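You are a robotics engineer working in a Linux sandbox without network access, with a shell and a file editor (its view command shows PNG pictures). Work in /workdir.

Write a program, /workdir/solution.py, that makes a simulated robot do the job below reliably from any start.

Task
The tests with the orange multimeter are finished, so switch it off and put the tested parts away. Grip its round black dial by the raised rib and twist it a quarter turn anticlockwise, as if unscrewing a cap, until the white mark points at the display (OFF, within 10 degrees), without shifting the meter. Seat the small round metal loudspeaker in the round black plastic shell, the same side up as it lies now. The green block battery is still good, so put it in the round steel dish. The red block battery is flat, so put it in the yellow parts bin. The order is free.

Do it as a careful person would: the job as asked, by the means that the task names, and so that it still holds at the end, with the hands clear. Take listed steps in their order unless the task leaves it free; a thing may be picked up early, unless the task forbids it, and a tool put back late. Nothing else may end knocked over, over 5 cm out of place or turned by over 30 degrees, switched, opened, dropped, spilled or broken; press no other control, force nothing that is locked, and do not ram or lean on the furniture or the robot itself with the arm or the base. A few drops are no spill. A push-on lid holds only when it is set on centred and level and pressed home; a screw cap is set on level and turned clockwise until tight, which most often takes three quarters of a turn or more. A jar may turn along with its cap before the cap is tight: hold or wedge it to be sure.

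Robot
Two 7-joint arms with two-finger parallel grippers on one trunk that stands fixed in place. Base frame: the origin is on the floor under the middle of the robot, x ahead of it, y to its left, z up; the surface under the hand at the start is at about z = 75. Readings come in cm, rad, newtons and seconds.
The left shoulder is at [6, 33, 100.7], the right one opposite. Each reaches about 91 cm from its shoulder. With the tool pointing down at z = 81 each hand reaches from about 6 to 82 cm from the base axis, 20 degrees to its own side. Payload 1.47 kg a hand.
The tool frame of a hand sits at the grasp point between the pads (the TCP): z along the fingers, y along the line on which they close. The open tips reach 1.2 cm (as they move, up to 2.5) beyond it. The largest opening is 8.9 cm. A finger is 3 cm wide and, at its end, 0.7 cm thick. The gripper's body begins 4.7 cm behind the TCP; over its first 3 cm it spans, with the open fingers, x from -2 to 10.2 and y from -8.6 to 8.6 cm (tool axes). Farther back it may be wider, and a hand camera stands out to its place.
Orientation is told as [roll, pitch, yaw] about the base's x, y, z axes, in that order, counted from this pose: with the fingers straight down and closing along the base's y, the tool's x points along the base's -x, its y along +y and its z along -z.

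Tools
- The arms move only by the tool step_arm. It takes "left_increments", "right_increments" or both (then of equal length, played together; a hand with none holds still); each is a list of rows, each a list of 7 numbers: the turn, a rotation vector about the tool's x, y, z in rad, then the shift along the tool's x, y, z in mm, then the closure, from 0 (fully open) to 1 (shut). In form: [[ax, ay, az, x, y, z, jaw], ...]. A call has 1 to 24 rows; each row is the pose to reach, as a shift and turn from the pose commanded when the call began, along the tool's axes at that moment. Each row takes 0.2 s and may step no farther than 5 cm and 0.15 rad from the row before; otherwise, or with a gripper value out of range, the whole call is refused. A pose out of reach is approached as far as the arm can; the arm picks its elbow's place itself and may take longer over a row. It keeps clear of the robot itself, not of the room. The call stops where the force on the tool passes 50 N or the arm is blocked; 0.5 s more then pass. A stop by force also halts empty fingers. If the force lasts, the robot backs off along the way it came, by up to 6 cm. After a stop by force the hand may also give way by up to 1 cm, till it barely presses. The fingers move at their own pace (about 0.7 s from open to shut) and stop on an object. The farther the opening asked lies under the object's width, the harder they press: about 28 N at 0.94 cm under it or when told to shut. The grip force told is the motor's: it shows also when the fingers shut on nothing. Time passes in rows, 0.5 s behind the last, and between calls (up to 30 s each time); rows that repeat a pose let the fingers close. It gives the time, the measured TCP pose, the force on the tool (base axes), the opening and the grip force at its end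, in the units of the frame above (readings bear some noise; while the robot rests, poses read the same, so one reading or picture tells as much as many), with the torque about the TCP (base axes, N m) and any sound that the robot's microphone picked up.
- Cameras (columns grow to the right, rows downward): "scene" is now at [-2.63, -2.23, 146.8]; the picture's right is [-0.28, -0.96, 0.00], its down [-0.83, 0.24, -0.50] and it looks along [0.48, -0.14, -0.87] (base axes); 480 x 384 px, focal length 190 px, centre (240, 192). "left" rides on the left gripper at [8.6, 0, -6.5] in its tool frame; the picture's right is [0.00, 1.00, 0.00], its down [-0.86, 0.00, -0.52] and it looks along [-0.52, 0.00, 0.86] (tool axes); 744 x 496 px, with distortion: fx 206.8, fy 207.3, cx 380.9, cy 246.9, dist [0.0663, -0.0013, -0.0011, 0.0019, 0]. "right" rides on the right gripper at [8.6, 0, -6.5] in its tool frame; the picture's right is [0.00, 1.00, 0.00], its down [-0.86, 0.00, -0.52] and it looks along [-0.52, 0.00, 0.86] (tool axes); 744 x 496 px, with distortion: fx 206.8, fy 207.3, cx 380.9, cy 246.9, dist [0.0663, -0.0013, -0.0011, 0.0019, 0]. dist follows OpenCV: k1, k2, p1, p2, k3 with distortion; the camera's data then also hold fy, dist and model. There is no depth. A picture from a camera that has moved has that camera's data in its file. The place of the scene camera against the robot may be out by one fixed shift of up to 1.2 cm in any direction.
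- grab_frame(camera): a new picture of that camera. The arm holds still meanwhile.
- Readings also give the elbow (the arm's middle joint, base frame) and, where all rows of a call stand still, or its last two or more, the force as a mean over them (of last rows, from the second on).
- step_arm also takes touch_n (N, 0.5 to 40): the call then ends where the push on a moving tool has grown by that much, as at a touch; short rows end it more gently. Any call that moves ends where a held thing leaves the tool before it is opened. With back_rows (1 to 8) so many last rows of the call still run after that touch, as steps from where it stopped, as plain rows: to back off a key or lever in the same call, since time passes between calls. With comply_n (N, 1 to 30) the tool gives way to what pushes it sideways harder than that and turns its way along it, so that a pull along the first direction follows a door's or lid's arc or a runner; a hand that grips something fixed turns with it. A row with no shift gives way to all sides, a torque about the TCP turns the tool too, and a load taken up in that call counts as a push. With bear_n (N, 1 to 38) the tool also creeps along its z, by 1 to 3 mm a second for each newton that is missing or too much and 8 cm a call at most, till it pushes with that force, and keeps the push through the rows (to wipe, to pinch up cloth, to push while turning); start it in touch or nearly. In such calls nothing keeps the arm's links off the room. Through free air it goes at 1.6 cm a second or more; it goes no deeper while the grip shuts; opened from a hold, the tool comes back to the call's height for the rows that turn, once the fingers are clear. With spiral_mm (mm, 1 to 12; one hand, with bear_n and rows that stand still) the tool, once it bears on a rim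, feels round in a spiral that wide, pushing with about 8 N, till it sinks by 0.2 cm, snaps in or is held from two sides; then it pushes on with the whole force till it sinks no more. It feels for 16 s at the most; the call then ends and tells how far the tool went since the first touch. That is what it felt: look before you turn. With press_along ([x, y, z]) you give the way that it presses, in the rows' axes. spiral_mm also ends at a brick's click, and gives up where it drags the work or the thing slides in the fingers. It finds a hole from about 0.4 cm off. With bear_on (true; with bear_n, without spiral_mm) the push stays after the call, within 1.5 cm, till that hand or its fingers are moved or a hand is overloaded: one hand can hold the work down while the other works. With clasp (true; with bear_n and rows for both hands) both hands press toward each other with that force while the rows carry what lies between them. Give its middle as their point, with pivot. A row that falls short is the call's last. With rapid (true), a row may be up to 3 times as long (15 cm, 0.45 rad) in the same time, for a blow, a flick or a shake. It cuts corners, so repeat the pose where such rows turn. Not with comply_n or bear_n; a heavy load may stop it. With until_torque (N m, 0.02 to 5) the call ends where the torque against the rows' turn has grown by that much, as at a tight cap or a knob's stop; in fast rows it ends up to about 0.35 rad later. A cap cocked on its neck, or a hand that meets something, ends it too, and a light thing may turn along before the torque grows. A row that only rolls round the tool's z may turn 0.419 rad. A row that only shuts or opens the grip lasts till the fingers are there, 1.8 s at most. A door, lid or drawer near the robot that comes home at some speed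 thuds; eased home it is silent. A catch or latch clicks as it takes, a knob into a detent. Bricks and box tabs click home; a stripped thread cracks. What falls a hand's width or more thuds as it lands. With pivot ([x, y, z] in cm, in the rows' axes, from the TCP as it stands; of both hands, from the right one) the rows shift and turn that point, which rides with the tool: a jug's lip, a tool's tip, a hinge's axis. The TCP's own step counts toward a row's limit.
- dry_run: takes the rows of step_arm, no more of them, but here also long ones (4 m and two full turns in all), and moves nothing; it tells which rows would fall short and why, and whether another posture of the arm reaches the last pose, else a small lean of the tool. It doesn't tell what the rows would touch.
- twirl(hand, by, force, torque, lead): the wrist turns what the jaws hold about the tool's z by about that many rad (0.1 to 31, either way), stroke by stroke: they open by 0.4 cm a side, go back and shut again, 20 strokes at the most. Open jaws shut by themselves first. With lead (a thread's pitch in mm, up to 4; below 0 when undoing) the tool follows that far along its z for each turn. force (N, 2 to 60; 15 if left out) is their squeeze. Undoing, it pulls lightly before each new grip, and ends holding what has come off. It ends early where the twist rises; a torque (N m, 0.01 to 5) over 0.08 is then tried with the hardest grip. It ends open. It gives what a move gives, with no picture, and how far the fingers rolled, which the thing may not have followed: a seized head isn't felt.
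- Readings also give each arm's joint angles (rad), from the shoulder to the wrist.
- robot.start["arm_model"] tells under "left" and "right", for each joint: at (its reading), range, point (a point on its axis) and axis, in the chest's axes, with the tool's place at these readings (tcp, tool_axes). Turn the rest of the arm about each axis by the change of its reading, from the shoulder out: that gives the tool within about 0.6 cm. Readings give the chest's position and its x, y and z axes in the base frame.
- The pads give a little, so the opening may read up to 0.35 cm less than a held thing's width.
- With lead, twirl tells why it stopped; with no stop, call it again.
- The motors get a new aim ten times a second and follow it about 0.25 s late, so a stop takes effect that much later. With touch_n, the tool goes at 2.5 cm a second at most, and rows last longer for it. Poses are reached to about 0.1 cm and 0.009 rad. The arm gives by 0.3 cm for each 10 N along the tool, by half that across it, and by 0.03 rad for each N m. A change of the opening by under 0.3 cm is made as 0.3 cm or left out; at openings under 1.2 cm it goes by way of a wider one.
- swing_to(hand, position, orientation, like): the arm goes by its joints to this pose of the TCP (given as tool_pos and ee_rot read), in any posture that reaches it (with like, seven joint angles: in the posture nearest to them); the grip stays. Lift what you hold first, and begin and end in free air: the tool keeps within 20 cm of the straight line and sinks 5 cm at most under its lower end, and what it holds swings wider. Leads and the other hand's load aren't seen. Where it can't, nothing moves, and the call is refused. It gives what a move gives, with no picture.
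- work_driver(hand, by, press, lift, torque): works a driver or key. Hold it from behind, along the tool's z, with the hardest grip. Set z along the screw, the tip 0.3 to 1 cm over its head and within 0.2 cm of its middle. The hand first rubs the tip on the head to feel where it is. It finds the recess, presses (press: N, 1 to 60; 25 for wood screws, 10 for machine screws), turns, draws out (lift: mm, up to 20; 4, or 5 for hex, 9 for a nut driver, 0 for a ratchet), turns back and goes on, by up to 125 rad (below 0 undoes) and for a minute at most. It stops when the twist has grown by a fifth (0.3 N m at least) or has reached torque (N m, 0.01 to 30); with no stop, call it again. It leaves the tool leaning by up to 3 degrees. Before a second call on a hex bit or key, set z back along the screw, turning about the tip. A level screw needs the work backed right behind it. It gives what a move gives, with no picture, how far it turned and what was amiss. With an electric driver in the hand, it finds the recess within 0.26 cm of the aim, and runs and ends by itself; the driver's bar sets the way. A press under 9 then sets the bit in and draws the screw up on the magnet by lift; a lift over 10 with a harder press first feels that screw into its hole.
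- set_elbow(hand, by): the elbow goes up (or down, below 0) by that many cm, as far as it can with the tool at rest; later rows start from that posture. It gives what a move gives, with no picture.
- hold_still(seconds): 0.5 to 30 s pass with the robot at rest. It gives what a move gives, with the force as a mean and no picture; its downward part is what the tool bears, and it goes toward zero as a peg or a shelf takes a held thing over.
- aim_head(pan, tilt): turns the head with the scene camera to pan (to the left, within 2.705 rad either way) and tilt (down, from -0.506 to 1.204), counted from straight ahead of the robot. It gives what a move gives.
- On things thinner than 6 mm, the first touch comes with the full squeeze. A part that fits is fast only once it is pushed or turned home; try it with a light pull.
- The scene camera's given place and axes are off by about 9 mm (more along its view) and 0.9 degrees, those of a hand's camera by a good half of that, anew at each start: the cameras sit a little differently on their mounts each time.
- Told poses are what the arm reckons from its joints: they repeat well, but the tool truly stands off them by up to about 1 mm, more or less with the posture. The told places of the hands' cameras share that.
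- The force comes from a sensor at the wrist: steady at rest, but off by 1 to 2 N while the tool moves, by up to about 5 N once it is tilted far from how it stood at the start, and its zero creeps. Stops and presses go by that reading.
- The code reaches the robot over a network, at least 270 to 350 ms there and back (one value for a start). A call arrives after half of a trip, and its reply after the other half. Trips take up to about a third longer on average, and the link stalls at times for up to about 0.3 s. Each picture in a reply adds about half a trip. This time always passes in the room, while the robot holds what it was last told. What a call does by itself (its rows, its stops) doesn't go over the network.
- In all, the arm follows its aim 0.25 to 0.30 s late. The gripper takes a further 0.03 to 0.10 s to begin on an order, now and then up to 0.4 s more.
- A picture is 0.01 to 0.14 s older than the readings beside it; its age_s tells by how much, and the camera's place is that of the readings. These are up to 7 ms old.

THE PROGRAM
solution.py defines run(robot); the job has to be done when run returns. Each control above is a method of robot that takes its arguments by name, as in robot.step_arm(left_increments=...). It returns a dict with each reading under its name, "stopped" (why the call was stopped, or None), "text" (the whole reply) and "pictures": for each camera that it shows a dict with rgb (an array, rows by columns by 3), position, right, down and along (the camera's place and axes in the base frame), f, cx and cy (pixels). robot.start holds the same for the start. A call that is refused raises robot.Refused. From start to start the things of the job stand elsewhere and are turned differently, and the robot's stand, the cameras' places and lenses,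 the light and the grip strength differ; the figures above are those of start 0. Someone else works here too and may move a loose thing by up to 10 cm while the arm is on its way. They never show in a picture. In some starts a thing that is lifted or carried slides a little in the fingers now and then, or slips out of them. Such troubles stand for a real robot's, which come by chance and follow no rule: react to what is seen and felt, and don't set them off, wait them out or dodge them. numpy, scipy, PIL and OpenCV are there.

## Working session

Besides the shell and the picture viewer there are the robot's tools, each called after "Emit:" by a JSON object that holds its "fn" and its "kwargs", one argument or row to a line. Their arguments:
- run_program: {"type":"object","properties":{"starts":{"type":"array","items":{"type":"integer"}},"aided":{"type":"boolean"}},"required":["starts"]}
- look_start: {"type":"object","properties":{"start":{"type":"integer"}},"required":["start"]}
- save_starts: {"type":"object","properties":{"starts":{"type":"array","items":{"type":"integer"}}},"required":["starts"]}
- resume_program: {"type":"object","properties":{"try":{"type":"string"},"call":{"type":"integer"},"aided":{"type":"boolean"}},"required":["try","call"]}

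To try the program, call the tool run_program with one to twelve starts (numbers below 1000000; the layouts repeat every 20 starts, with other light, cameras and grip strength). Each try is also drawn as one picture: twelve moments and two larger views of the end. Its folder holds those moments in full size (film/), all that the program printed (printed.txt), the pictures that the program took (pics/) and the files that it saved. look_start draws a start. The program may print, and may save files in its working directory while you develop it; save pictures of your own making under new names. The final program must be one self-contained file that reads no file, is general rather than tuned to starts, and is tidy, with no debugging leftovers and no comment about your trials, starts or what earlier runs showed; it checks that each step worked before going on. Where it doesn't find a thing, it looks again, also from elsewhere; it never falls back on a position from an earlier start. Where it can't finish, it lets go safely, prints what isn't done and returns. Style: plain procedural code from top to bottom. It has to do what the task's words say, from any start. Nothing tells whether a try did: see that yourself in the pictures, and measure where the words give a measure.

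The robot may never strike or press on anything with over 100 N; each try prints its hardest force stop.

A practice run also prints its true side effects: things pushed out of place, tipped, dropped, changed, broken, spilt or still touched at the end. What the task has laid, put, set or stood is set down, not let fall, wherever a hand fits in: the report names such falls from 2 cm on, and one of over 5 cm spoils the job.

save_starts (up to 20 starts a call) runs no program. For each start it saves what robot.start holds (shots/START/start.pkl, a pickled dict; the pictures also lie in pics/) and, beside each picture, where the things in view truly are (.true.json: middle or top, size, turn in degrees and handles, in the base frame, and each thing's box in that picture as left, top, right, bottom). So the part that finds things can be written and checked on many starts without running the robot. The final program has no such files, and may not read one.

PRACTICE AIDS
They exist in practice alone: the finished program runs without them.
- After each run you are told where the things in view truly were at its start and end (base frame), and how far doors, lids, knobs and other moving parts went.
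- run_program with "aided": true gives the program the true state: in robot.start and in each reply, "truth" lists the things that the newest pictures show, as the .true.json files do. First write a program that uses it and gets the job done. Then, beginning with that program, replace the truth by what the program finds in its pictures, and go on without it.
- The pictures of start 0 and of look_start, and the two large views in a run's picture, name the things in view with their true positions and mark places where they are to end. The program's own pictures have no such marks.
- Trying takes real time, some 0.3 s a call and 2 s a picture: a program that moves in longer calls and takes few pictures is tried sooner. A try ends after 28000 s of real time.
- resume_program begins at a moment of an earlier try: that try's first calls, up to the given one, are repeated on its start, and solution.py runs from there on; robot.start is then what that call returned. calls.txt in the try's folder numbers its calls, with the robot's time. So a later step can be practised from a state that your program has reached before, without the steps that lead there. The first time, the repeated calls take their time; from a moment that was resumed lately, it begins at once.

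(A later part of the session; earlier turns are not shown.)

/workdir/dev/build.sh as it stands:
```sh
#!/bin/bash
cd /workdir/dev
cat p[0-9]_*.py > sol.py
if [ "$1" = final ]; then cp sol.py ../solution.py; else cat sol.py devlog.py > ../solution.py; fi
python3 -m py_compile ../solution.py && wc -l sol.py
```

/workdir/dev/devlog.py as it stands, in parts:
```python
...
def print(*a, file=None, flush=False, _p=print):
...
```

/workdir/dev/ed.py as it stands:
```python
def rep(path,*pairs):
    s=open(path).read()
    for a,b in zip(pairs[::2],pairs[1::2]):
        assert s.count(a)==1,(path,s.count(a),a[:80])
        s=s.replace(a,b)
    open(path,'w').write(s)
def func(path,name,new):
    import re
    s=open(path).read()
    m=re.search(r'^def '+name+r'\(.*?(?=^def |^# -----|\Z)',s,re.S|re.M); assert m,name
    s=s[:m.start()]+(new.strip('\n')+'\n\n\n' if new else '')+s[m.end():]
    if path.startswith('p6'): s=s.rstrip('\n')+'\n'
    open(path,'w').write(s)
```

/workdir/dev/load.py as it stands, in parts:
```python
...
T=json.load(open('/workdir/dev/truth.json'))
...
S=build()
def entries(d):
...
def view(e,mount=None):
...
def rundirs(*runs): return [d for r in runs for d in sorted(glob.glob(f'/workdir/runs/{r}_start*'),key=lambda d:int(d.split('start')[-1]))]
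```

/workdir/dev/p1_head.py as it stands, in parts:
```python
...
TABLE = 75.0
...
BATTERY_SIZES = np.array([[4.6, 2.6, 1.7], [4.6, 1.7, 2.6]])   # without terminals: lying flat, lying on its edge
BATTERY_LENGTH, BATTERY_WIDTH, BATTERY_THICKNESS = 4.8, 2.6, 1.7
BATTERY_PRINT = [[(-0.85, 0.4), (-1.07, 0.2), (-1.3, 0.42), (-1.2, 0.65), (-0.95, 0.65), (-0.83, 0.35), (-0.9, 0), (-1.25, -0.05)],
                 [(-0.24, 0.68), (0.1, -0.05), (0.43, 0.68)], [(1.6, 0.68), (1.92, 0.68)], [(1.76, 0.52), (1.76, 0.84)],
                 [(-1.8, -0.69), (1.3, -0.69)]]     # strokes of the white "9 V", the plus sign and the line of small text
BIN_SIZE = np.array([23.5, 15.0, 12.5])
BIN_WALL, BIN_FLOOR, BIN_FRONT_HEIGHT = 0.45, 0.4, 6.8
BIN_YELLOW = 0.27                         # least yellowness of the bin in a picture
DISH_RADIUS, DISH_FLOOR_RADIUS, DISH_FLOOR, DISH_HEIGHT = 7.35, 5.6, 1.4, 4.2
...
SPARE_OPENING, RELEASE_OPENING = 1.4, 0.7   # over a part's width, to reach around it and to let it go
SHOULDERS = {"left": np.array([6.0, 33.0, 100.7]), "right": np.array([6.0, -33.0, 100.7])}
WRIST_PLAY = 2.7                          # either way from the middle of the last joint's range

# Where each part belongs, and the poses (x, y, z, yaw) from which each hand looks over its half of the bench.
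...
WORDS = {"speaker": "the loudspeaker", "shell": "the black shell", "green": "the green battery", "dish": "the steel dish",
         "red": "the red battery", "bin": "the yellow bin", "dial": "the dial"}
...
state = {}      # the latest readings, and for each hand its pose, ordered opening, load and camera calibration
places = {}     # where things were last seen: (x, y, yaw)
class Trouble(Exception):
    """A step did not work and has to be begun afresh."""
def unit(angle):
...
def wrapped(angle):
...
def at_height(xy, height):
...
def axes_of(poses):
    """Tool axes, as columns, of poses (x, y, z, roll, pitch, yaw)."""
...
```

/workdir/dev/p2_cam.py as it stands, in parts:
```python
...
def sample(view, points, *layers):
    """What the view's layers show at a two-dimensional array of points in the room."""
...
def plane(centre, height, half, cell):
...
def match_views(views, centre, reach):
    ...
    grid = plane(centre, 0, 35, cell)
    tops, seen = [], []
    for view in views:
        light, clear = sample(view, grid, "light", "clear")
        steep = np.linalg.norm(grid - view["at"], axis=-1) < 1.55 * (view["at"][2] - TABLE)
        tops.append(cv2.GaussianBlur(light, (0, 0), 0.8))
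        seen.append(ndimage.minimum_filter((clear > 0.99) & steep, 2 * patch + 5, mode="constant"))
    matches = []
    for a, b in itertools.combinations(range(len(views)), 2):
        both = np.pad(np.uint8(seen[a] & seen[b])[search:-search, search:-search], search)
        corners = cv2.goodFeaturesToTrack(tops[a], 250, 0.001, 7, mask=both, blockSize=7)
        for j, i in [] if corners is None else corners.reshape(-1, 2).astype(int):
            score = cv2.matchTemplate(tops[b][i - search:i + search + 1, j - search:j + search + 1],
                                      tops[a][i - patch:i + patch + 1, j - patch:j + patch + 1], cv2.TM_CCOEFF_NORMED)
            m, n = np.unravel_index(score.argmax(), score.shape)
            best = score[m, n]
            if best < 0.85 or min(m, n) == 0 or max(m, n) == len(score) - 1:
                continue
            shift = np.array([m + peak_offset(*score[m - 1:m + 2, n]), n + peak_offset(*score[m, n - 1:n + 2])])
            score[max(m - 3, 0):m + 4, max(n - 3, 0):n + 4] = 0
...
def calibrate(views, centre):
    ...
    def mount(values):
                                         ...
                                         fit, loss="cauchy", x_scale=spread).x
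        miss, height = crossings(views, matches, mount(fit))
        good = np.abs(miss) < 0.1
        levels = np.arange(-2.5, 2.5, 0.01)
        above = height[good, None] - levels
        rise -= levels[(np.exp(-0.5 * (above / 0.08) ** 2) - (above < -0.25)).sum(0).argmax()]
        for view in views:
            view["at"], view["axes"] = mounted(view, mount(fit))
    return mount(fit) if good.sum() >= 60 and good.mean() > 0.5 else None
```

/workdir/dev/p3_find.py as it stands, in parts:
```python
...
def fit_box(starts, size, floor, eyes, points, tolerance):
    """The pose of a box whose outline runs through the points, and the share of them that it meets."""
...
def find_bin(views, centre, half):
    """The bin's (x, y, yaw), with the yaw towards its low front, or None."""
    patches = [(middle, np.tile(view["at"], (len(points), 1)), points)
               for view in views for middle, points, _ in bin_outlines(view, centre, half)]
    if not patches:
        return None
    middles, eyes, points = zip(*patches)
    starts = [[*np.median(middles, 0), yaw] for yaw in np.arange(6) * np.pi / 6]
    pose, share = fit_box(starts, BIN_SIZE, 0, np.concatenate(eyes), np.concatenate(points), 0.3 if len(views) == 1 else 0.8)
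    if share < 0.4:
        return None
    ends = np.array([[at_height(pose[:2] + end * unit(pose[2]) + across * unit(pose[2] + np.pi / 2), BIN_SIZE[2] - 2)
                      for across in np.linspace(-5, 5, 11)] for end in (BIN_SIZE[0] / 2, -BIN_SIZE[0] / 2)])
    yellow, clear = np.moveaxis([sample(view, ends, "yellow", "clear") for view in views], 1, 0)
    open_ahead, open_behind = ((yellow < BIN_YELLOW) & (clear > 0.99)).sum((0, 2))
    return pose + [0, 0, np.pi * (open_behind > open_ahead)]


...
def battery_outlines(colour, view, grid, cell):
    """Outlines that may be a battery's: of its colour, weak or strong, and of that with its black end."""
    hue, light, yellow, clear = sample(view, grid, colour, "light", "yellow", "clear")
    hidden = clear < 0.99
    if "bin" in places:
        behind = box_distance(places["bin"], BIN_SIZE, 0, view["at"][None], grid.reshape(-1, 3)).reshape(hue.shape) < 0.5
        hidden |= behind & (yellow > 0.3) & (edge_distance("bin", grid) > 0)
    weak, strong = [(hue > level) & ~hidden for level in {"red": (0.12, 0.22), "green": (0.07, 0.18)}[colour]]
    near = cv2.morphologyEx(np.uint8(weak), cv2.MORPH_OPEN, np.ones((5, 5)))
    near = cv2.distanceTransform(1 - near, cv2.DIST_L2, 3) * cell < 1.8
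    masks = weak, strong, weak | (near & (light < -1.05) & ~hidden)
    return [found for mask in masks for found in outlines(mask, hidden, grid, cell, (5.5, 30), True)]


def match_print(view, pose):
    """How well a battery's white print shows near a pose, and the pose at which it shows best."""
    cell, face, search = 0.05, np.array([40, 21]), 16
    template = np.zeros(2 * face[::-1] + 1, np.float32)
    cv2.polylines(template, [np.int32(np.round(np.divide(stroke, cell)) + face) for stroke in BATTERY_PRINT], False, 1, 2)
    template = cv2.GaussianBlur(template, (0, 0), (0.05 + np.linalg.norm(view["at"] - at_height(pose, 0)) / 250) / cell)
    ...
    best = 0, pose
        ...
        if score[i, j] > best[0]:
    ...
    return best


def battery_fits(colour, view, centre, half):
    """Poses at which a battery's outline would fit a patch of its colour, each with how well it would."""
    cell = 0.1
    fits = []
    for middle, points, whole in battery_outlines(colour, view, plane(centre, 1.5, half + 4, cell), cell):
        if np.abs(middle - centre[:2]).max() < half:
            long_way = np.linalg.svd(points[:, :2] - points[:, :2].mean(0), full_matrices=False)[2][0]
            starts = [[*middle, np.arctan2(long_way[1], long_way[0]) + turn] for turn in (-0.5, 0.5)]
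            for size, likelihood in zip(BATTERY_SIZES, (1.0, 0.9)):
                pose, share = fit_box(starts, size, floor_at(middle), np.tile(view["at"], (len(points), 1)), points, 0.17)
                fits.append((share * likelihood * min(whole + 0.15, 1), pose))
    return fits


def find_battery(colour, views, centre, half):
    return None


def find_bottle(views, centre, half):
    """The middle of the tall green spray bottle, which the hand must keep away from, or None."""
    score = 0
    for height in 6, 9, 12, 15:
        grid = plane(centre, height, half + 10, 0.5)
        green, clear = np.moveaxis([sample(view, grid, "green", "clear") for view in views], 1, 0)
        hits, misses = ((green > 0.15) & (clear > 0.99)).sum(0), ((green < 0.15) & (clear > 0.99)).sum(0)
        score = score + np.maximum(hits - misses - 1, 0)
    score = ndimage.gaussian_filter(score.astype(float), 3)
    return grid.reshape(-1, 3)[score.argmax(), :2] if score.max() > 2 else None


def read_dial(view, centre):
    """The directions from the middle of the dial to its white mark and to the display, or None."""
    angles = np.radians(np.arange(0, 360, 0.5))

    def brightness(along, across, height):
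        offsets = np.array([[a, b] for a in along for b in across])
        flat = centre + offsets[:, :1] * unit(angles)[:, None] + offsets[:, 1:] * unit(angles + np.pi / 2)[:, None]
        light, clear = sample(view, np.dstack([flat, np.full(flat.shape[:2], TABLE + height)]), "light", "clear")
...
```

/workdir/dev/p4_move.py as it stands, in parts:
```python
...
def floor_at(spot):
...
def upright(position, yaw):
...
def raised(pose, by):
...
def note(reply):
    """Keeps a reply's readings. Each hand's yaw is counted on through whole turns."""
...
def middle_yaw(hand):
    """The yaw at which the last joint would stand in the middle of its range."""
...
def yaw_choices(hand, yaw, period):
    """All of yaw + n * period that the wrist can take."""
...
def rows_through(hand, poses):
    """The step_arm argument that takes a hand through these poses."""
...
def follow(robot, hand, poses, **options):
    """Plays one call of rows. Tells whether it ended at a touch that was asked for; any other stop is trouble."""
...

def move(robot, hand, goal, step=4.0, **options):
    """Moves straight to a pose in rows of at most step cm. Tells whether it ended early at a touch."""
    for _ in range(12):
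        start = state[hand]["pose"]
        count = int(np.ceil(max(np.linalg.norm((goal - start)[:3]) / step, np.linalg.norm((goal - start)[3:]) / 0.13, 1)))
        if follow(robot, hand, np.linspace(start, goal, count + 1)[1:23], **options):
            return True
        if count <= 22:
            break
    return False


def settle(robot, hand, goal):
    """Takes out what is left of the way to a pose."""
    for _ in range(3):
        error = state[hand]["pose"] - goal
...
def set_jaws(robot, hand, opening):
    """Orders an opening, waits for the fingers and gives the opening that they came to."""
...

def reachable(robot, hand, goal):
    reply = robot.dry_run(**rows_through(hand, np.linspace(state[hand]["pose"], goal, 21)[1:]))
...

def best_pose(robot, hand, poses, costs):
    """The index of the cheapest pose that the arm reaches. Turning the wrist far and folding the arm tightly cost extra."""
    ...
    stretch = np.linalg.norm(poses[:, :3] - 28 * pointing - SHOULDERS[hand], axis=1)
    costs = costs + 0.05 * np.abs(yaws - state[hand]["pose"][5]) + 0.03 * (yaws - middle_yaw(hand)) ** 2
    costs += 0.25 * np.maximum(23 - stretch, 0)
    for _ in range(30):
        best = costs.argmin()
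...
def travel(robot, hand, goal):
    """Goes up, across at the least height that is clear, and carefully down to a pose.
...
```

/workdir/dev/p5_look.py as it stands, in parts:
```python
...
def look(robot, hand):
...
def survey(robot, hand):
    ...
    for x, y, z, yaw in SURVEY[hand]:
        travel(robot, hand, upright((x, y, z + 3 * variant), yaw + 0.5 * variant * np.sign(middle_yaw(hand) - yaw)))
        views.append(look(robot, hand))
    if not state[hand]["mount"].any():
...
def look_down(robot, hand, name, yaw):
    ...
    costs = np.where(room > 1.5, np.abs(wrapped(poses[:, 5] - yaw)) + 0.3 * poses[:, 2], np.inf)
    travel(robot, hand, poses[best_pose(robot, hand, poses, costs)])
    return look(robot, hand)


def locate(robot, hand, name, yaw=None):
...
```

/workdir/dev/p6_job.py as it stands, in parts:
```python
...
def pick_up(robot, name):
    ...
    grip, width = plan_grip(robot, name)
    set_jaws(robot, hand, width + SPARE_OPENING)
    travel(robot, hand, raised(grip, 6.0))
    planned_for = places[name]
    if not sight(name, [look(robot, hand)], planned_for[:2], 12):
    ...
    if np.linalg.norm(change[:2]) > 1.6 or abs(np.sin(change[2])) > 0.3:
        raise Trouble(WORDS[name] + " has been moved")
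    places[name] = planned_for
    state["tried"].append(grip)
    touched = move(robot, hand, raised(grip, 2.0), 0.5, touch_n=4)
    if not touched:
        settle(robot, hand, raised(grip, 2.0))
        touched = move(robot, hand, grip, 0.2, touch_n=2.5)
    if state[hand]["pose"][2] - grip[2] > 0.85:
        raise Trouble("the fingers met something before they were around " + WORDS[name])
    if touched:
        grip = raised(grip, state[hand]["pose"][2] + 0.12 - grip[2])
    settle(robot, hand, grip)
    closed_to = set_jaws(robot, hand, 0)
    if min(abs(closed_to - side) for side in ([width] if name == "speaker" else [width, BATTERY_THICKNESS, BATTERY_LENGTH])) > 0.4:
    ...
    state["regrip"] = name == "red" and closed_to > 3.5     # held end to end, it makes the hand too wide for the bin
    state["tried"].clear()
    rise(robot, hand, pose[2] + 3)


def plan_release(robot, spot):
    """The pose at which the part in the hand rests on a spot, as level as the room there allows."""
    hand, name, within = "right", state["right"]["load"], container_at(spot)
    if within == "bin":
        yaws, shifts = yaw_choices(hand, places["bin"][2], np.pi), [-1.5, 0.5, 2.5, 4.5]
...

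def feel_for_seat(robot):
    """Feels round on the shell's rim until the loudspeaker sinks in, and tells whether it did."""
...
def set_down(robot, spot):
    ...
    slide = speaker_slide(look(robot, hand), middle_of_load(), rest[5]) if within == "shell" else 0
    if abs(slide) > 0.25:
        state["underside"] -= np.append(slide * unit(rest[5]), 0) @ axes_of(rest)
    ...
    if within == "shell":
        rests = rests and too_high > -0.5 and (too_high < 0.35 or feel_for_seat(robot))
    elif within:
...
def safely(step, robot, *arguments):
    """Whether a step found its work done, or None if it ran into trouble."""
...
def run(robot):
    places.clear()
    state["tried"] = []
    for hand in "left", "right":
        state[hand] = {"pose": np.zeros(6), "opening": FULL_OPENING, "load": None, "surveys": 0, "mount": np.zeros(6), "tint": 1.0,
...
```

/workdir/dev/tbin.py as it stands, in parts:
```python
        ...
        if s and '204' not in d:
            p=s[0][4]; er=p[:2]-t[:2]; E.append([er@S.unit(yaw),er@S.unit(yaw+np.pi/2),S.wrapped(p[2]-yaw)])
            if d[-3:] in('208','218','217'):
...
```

View /workdir/dev/a.png

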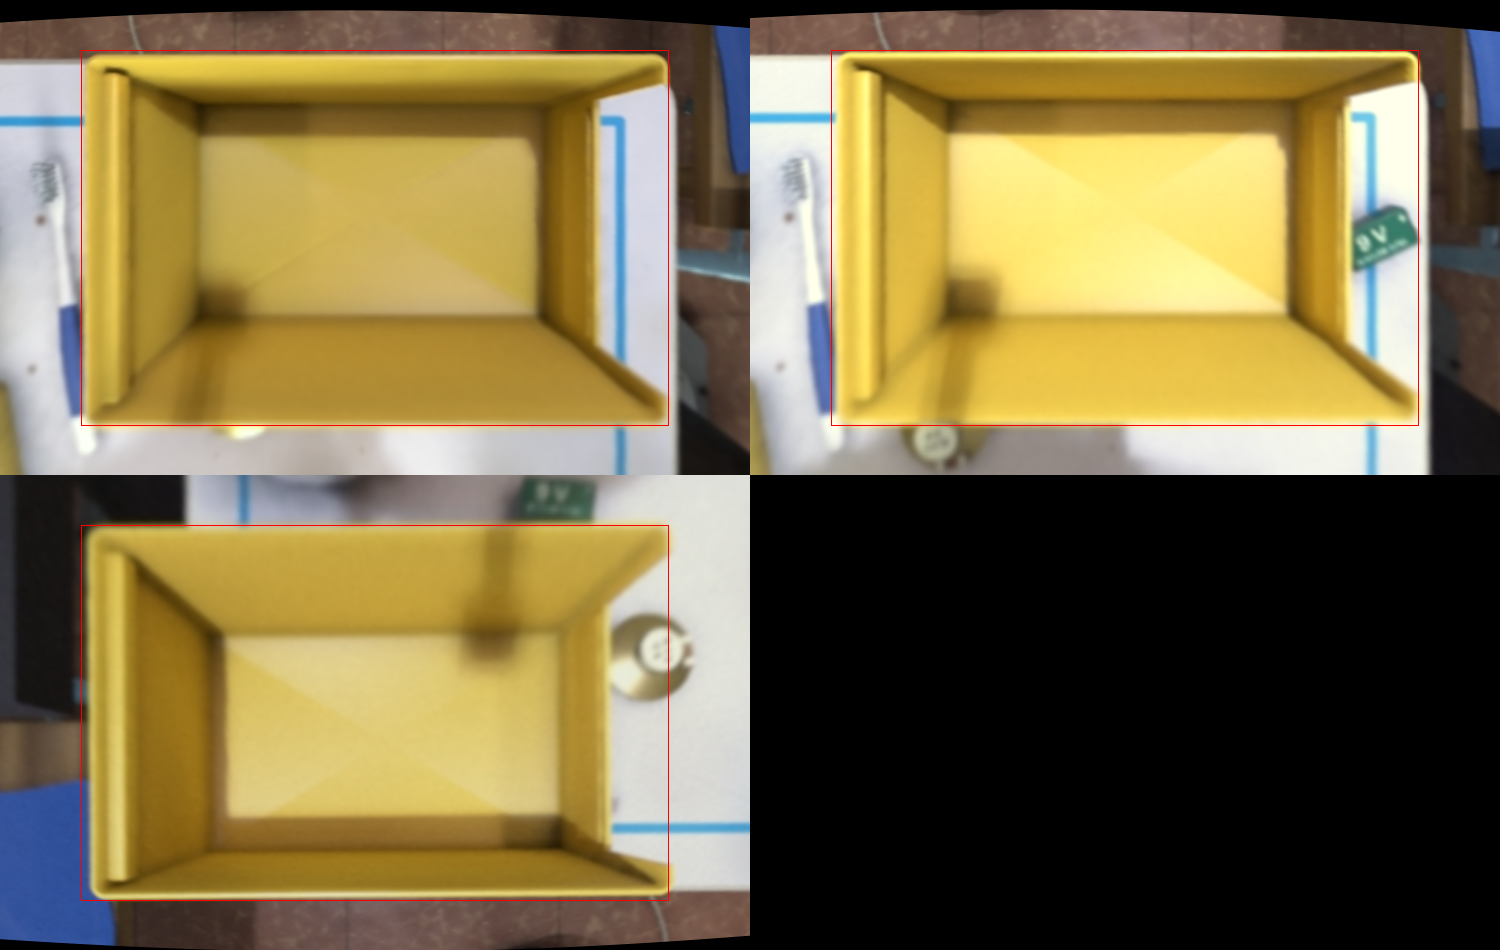

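```bash
cd /workdir/dev && python3 - <<'EOF'
from ed import *
rep('p1_head.py','''BATTERY_PRINT = [[(-0.85, 0.4), (-1.07, 0.2), (-1.3, 0.42), (-1.2, 0.65), (-0.95, 0.65), (-0.83, 0.35), (-0.9, 0), (-1.25, -0.05)],
                 [(-0.24, 0.68), (0.1, -0.05), (0.43, 0.68)], [(1.6, 0.68), (1.92, 0.68)], [(1.76, 0.52), (1.76, 0.84)],
                 [(-1.8, -0.69), (1.3, -0.69)]]     # strokes of the white "9 V", the plus sign and the line of small text
''','''BATTERY_PRINT = [     # strokes of the white "9 V", the plus sign and the line of small text on a battery's broad face
    [(-0.95, 0.4), (-1.15, 0.2), (-1.4, 0.4), (-1.3, 0.65), (-1.05, 0.65), (-0.95, 0.35), (-1.0, 0.0), (-1.35, -0.05)],
    [(-0.35, 0.7), (0.0, -0.05), (0.35, 0.7)], [(1.5, 0.7), (1.8, 0.7)], [(1.65, 0.55), (1.65, 0.85)], [(-1.9, -0.7), (1.2, -0.7)]]
''',
'''BIN_SIZE = np.array([23.5, 15.0, 12.5])
''','''BIN_SIZE = np.array([23.5, 15.0, 12.5])
BIN_OUTLINE = BIN_SIZE - [0.4, 0.2, 0]    # its rounded edges make it look smaller
''',
'''WRIST_PLAY = 2.7                          # either way from the middle of the last joint's range
''','''WRIST_PLAY, EASY_WRIST_PLAY = 3.15, 2.6   # either way from the middle of the last joint's range, with and without the elbow's help
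LOW_ELBOW = TABLE + 37.0
''')
rep('p2_cam.py','''    for a, b in itertools.combinations(range(len(views)), 2):
''','''    for a, b in itertools.combinations(range(len(views)), 2):
        if np.linalg.norm(views[a]["at"] - views[b]["at"]) < 4:
            continue
''',
'''    return mount(fit) if good.sum() >= 60 and good.mean() > 0.5 else None''',
'''    return mount(fit) if good.sum() >= 60 and good.mean() > 0.5 and np.linalg.norm(mount(fit)[:3]) < 2.5 else None''')
rep('p3_find.py','fit_box(starts, BIN_SIZE, 0,','fit_box(starts, BIN_OUTLINE, 0,',
'''    weak, strong = [(hue > level) & ~hidden for level in {"red": (0.12, 0.22), "green": (0.07, 0.18)}[colour]]
''','''    weak, strong = [(hue > level) & (light < -0.05) & ~hidden for level in {"red": (0.12, 0.22), "green": (0.07, 0.18)}[colour]]
''')
func('p3_find.py','match_print','''
def match_print(colour, view, pose):
    """How well a battery's white print shows near a pose, and the pose at which it shows best."""
    def thin_marks(image):
        return cv2.morphologyEx(image, cv2.MORPH_TOPHAT, np.ones((17, 17)))

    cell, face, search = 0.05, np.array([40, 21]), 16
    template = np.zeros(2 * face[::-1] + 1, np.float32)
    cv2.polylines(template, [np.int32(np.round(np.divide(stroke, cell)) + face) for stroke in BATTERY_PRINT], False, 1, 2)
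    blur = 0.05 + np.linalg.norm(view["at"] - at_height(pose, 0)) / 250
    template = thin_marks(cv2.GaussianBlur(template, (0, 0), blur / cell))
    along, across = np.meshgrid(*[np.arange(-half - search, half + search + 1) * cell for half in face])
    height = np.full(along.shape, TABLE + floor_at(pose) + BATTERY_THICKNESS)
    best = 0, pose
    for yaw in (pose[2] + np.add.outer([0, np.pi], np.arange(-6, 7) * 0.06)).ravel():
        flat = pose[:2] + along[..., None] * unit(yaw) + across[..., None] * unit(yaw + np.pi / 2)
        light, hue = sample(view, np.dstack([flat, height]), "light", colour)
        score = sum(cv2.matchTemplate(thin_marks(layer), template, cv2.TM_CCOEFF_NORMED) for layer in (light, -hue)) / 2
        i, j = np.unravel_index(score.argmax(), score.shape)
        if score[i, j] > best[0]:
            best = score[i, j], np.append(flat[i + face[1], j + face[0]], yaw)
    return best
''')
func('p3_find.py','battery_fits','''
def battery_fits(colour, view, centre, half):
    """The distinct poses at which a battery's outline fits a patch of its colour, each with how well it fits."""
    cell = 0.1
    fits, distinct = [], []
    for middle, points, whole in battery_outlines(colour, view, plane(centre, 1.5, half + 4, cell), cell):
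        if np.abs(middle - centre[:2]).max() < half:
            long_way = np.linalg.svd(points[:, :2] - points[:, :2].mean(0), full_matrices=False)[2][0]
            starts = [[*middle, np.arctan2(long_way[1], long_way[0]) + turn] for turn in (-0.5, 0.5)]
            for size in BATTERY_SIZES:
                pose, share = fit_box(starts, size, floor_at(middle), np.tile(view["at"], (len(points), 1)), points, 0.17)
                fits.append((share * min(whole + 0.15, 1), pose))
    for share, pose in sorted(fits, key=lambda fit: -fit[0]):
        if share > 0.25 and all(np.linalg.norm((pose - other)[:2]) > 0.4 or abs(np.sin(pose[2] - other[2])) > 0.15
                                for _, other in distinct):
            distinct.append((share, pose))
    return distinct
''')
func('p3_find.py','find_battery','''
def find_battery(colour, views, centre, half):
    """A battery's (x, y, yaw), or None.

    Its print tells it from other things of its colour. One that has been handled may have turned over, so then a good
    outline near its last place will do.
    """
    fits = [(share, pose, view) for view in views for share, pose in battery_fits(colour, view, centre, half)]
    prints = [(*match_print(colour, view, pose), view) for _, pose, view in fits]

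    def support(sighting):
        near = [s for s in prints if np.linalg.norm((s[1] - sighting[1])[:2]) < 1.2]
        return sum(max([0] + [s[0] - 0.6 for s in near if s[2] is view]) for view in views), sighting[0]

    sure = [sighting for sighting in prints if sighting[0] > 0.66]
    if sure:
        return max(sure, key=support)[1]
    if colour in state["handled"] and fits:
        scores = [share - 0.015 * np.linalg.norm((pose - places[colour])[:2]) for share, pose, _ in fits]
        if max(scores) > 0.6:
            return fits[np.argmax(scores)][1]
    return None
''')
func('p4_move.py','move','''
def move(robot, hand, goal, step=4.0, **options):
    """Moves straight to a pose in rows of at most step cm. Tells whether it ended early at a touch."""
    while True:
        start = state[hand]["pose"]
        count = int(np.ceil(max(np.linalg.norm((goal - start)[:3]) / step, np.linalg.norm((goal - start)[3:]) / 0.13, 1)))
        poses = np.linspace(start, goal, count + 1)[1:23]
        if follow(robot, hand, poses, **options):
            return True
        short_by = state[hand]["pose"] - poses[-1]
        if np.linalg.norm(short_by[:3]) > 1.5 or np.linalg.norm(short_by[3:]) > 0.15:
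            raise Trouble("the arm does not reach its pose")
        if count <= 22:
            return False
''')
rep('p4_move.py','''    costs = costs + 0.05 * np.abs(yaws - state[hand]["pose"][5]) + 0.03 * (yaws - middle_yaw(hand)) ** 2
    costs += 0.25 * np.maximum(23 - stretch, 0)
''','''    twist = np.abs(yaws - middle_yaw(hand))
    costs = costs + 0.05 * np.abs(yaws - state[hand]["pose"][5]) + 0.03 * twist ** 2 + 1.5 * np.maximum(twist - EASY_WRIST_PLAY, 0)
    costs += 0.25 * np.maximum(23 - stretch, 0)
''',
'''def reachable(robot, hand, goal):''','''def lift_elbow(robot, hand):
    """Keeps the arm's links high over the bench."""
    if state["reply"][hand + "_elbow"][2] < LOW_ELBOW:
        note(robot.set_elbow(hand=hand, by=20))


def reachable(robot, hand, goal):''')
rep('p5_look.py','''        travel(robot, hand, upright((x, y, z + 3 * variant), yaw + 0.5 * variant * np.sign(middle_yaw(hand) - yaw)))
''','''        yaw += 0.5 * variant
        poses = np.array([upright((x, y, z + 3 * variant), turn) for turn in yaw_choices(hand, yaw, np.pi / 12)])
        travel(robot, hand, poses[best_pose(robot, hand, poses, np.abs(wrapped(poses[:, 5] - yaw)))])
        safely(lift_elbow, robot, hand)
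''',
'''    travel(robot, hand, poses[best_pose(robot, hand, poses, costs)])
    return look(robot, hand)
''','''    travel(robot, hand, poses[best_pose(robot, hand, poses, costs)])
    safely(lift_elbow, robot, hand)
    return look(robot, hand)
''')
rep('p6_job.py','''    set_jaws(robot, hand, width + SPARE_OPENING)
    travel(robot, hand, raised(grip, 6.0))
''','''    state["tried"].append(grip)
    set_jaws(robot, hand, width + SPARE_OPENING)
    travel(robot, hand, raised(grip, 6.0))
''',
'''        raise Trouble(WORDS[name] + " has been moved")
    places[name] = planned_for
    state["tried"].append(grip)
    touched = move(robot, hand, raised(grip, 2.0), 0.5, touch_n=4)
    if not touched:
        settle(robot, hand, raised(grip, 2.0))
        touched = move(robot, hand, grip, 0.2, touch_n=2.5)
''','''        state["tried"].clear()
        raise Trouble(WORDS[name] + " has been moved")
    places[name] = planned_for
    state["handled"].add(name)
    if not move(robot, hand, raised(grip, 2.0), 0.5, touch_n=4):
        settle(robot, hand, raised(grip, 2.0))
        move(robot, hand, raised(grip, -0.1), 0.2, touch_n=2.5)
''',
'''    if touched:
        grip = raised(grip, state[hand]["pose"][2] + 0.12 - grip[2])
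    settle(robot, hand, grip)
''','''    settle(robot, hand, raised(grip, state[hand]["pose"][2] + 0.12 - grip[2]))
''',
'''    if abs(slide) > 0.25:''','''    if abs(slide) > 0.35:''',
'''too_high < 0.35 or feel_for_seat(robot))''','''too_high < 0.3 or feel_for_seat(robot, rest))''',
'''    state["tried"] = []
''','''    state["tried"], state["handled"] = [], set()
''')
func('p6_job.py','feel_for_seat','''
def feel_for_seat(robot, rest):
    """Presses the loudspeaker lightly onto the shell, if need be feeling round on the rim. Tells whether it sank to its rest."""
    hand = "right"
    for options in {"comply_n": 1}, {"spiral_mm": 5}:
        pose = state[hand]["pose"]
        note(robot.step_arm(**rows_through(hand, np.tile(pose, (8, 1))), bear_n=5, press_along=(-axes_of(pose)[2]).tolist(), **options))
        if state[hand]["pose"][2] - rest[2] < 0.2:
            return True
    return False
''')
EOF
cat > tbat.py <<'EOF'
# re-run all battery sightings (aided and unaided runs) with the current detector
from load import *
import multiprocessing as mp, collections, time
def work(d):
    L=entries(d); out=[]; seen=0; lay=T[str(int(d.split('start')[-1])%20)]
    for k,e in enumerate(L):
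        for name,nv,c,half,res in e['sights']:
            if name not in('red','green'): continue
            handled=any(x['load']==name for x in L[:k+1]); t=e['truth'].get(name)
            t=np.array([t[0],t[1],np.radians(t[3])]) if t is not None else res if handled else np.array([*lay[name][:2],np.radians(lay[name][2])])
            if t is None: continue
            if nv>1:
                seen+=1
                if seen>4: continue
            V=[view(x) for x in L[k-nv+1:k+1]]
            if nv>1:
                for z in e['sights']:
                    if z[0] in('bin','dish') and z[4] is not None: S.places[z[0]]=z[4]
            S.state['handled']=set(); t0=time.time()
            p=S.find_battery(name,V,c,half)
            inside=np.abs(t[:2]-c[:2]).max()<half
            out.append((d.split('/')[-1],e['n'],name,'survey' if nv>1 else e['tag'][0].split(':')[0],inside,None if p is None else p-t,time.time()-t0))
    return out
if __name__=='__main__':
    with mp.Pool(2) as P: R=sum(P.map(work,[d for d in rundirs(*sys.argv[1:]) if '015_start204' not in d],1),[])
    st=collections.defaultdict(list)
    for r in R:
        e=None if r[5] is None else (np.linalg.norm(r[5][:2]),abs(np.sin(r[5][2])))
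        if (e is None and r[4]) or (e is not None and (e[0]>(1 if r[3]=='survey' else .5) or e[1]>.1)): print(r[:5],None if e is None else r[5].round(2))
        if e is not None: st[r[3]].append((*e,r[6]))
    for k,v in st.items(): print(k,len(v),np.percentile(v,[50,90,100],axis=0).T.round(2).tolist())
EOF
export OMP_NUM_THREADS=1 OPENBLAS_NUM_THREADS=1; time python3 tbat.py 010 011 015; python3 tbin.py | tail -1
```

```text
('010_start4', 152, 'red', 'at_home', np.True_) None
('010_start12', 142, 'red', 'at_home', np.True_) None
('011_start101', 114, 'red', 'at_home', np.True_) None
('011_start101', 137, 'red', 'at_home', np.True_) None
('011_start107', 89, 'green', 'pick_up', np.True_) [ 0.9  -0.13 -0.02]
('011_start107', 148, 'red', 'at_home', np.True_) None
('011_start109', 265, 'red', 'at_home', np.True_) None
('011_start111', 153, 'red', 'at_home', np.True_) None
('011_start114', 142, 'red', 'at_home', np.True_) None
('011_start117', 41, 'red', 'survey', np.True_) [ 0.06 -1.59 -0.02]
('011_start117', 55, 'red', 'survey', np.True_) [ 0.28 -1.39 -0.01]
('011_start117', 224, 'green', 'pick_up', np.True_) None
('011_start117', 261, 'red', 'pick_up', np.True_) [ 0.99 -0.36 -0.01]
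('011_start118', 140, 'red', 'at_home', np.True_) None
('015_start207', 89, 'green', 'pick_up', np.True_) None
('015_start207', 141, 'red', 'at_home', np.True_) None
('015_start208', 302, 'green', 'pick_up', np.True_) None
('015_start209', 114, 'red', 'pick_up', np.True_) None
('015_start218', 244, 'red', 'at_home', np.True_) None
survey 56 [[0.18, 0.31, 1.59], [0.01, 0.03, 0.06], [5.42, 8.22, 11.22]]
at_home 167 [[0.15, 0.24, 0.4], [0.01, 0.02, 0.06], [0.23, 0.28, 0.44]]
pick_up 48 [[0.15, 0.27, 1.05], [0.01, 0.02, 0.03], [0.28, 0.39, 0.67]]
  -0.01  0.    0.01  0.01 -0.01  0.01  0.    0.    0.01 -0.    0.01 -0.  ]] [0.20544514 0.0237413  0.00259255] [0.2856227  0.14222424 0.00458086]
real	3m25.732s
user	6m26.705s
sys	0m11.203s
```

```bash
cd /workdir/dev && cat > tbat2.py <<'EOF'
from load import *
ims=[]
for run,n,name in [('010_start4',152,'red'),('011_start101',114,'red'),('011_start107',148,'red'),('011_start114',142,'red'),('015_start218',244,'red'),('011_start107',89,'green'),('015_start207',89,'green'),('015_start209',114,'red')]:
    e=[e for e in entries('/workdir/runs/'+run) if e['n']==n][0]; v=view(e); c=e['places'][name]
    fits=S.battery_fits(name,v,c,13); print(run,n,e['truth'].get(name),[(round(s,2),round(float(S.match_print(name,v,p)[0]),2)) for s,p in fits],(v['at']-S.at_height(c,0)).round(1))
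    g=S.plane(c,S.floor_at(c)+1.7,4,.05); rgb,l,h=S.sample(v,g,'rgb','light',name)
    ims.append(np.vstack([rgb.clip(0,255).astype(np.uint8),np.dstack([np.clip((l+2)*110,0,255).astype(np.uint8)]*3),np.dstack([np.clip(h*400+80,0,255).astype(np.uint8)]*3)]))
cv2.imwrite('a.png',np.hstack(ims)[...,::-1])
EOF
python3 tbat2.py
```

```text
010_start4 152 [45.3, -39.1, 76.2, 0.0, 0] [] [ 0.3  1.  25. ]
011_start101 114 [29.4, -29.5, 75.8, -98.0, 0] [(np.float64(0.43), 0.31), (np.float64(0.42), 0.29)] [ 1.2  0.1 24.8]
011_start107 148 [37.8, -44.5, 76.2, -169.0, 0] [] [ 1.7 -0.1 25.3]
011_start114 142 [48.7, -45.0, 76.2, -5.0, 0] [] [ 1.7  0.1 26.1]
015_start218 244 None [] [ 2.1  0.4 25.6]
011_start107 89 [38.0, -27.5, 75.8, 1.0, 0] [(np.float64(0.61), 0.81), (np.float64(0.61), 0.29), (np.float64(0.6), 0.47), (np.float64(0.57), 0.24), (np.float64(0.54), 0.8)] [ 8.7 -0.1 16.7]
015_start207 89 None [(np.float64(0.72), 0.49), (np.float64(0.7), 0.51), (np.float64(0.54), 0.35), (np.float64(0.47), 0.5)] [ 0.2  8.7 14.5]
015_start209 114 None [(np.float64(0.72), 0.43), (np.float64(0.53), 0.41)] [ 5.6  6.1 15.1]
```

View /workdir/dev/a.png

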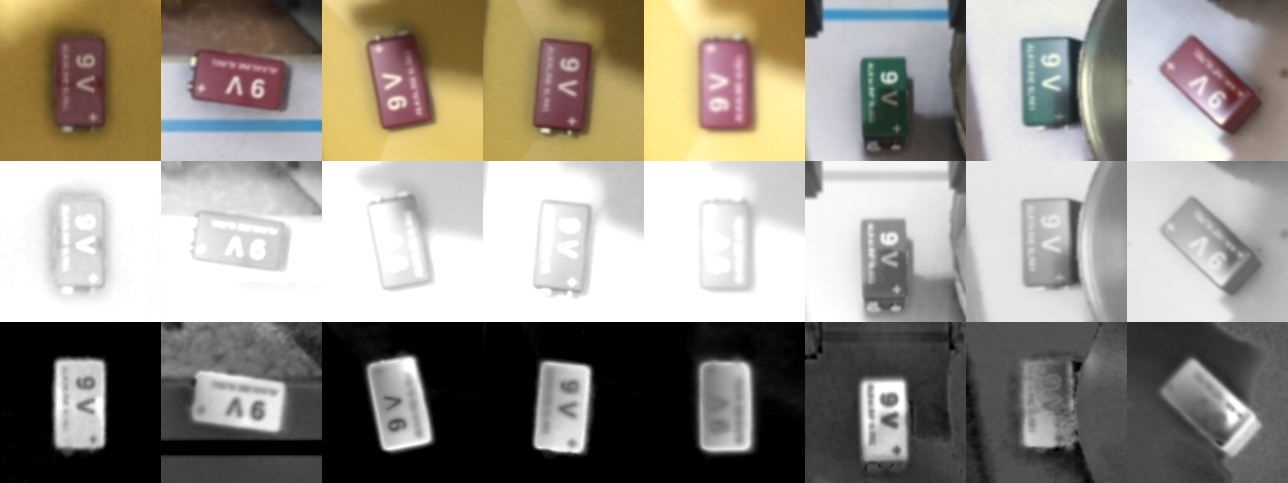

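```bash
cd /workdir/dev && python3 - <<'EOF'
from ed import *
rep('p3_find.py','''    hue, light, yellow, clear = sample(view, grid, colour, "light", "yellow", "clear")
''','''    hue, rgb, light, yellow, clear = sample(view, grid, colour, "rgb", "light", "yellow", "clear")
    hue[rgb[..., 1] > 230] = 0      # overexposed blue would pass for green
''','(hue > level) & (light < -0.05) & ~hidden','(hue > level) & ~hidden')
s=open('tbin.py').read()
open('tbin.py','w').write(s.replace("p=s[0][4];","p=S.find_bin([view(e)],s[0][2],13);"))
EOF
export OMP_NUM_THREADS=1 OPENBLAS_NUM_THREADS=1; time python3 tbat.py 010 011 015; python3 tbin.py
```

```text
('010_start15', 41, 'green', 'survey', np.True_) [-0.24 -0.35 -0.16]
('011_start107', 89, 'green', 'pick_up', np.True_) [ 0.9  -0.13 -0.02]
('011_start117', 41, 'red', 'survey', np.True_) [ 0.06 -1.59 -0.02]
('011_start117', 55, 'red', 'survey', np.True_) [ 0.28 -1.39 -0.01]
('011_start117', 224, 'green', 'pick_up', np.True_) None
('011_start117', 261, 'red', 'pick_up', np.True_) [ 0.99 -0.36 -0.01]
('015_start207', 89, 'green', 'pick_up', np.True_) None
('015_start208', 302, 'green', 'pick_up', np.True_) None
('015_start209', 114, 'red', 'pick_up', np.True_) None
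survey 56 [[0.18, 0.31, 1.59], [0.01, 0.03, 0.16], [5.84, 8.57, 11.29]]
at_home 178 [[0.15, 0.24, 0.41], [0.01, 0.02, 0.06], [0.25, 0.3, 0.48]]
pick_up 48 [[0.15, 0.28, 1.05], [0.01, 0.02, 0.03], [0.31, 0.46, 0.68]]
[[-0.02  0.01 -0.13 -0.27  0.33  0.    0.05  0.01  0.04 -0.02 -0.   -0.1
  -0.29  0.16  0.96 -0.17  0.44  0.04  0.05 -0.1  -0.24  0.11  0.07  0.04]
 [-0.09  0.15  0.09 -0.13  0.1   0.16  0.23 -0.16 -0.2   0.2  -0.07 -0.04
  -0.2   0.09  0.26 -0.13 -0.08 -0.   -0.08  0.15 -0.1   0.03  0.04  0.21]
 [ 0.    0.    0.   -0.   -0.01  0.01  0.    0.    0.    0.   -0.   -0.
  -0.01  0.    0.01  0.   -0.    0.    0.    0.    0.    0.    0.01 -0.  ]] [0.04041856 0.0181658  0.00129931] [0.25101192 0.13878196 0.00408083]
real	3m40.276s
user	6m57.771s
sys	0m13.432s
```

```bash
cd /workdir/dev && ./build.sh
```

```text
1161 sol.py
```

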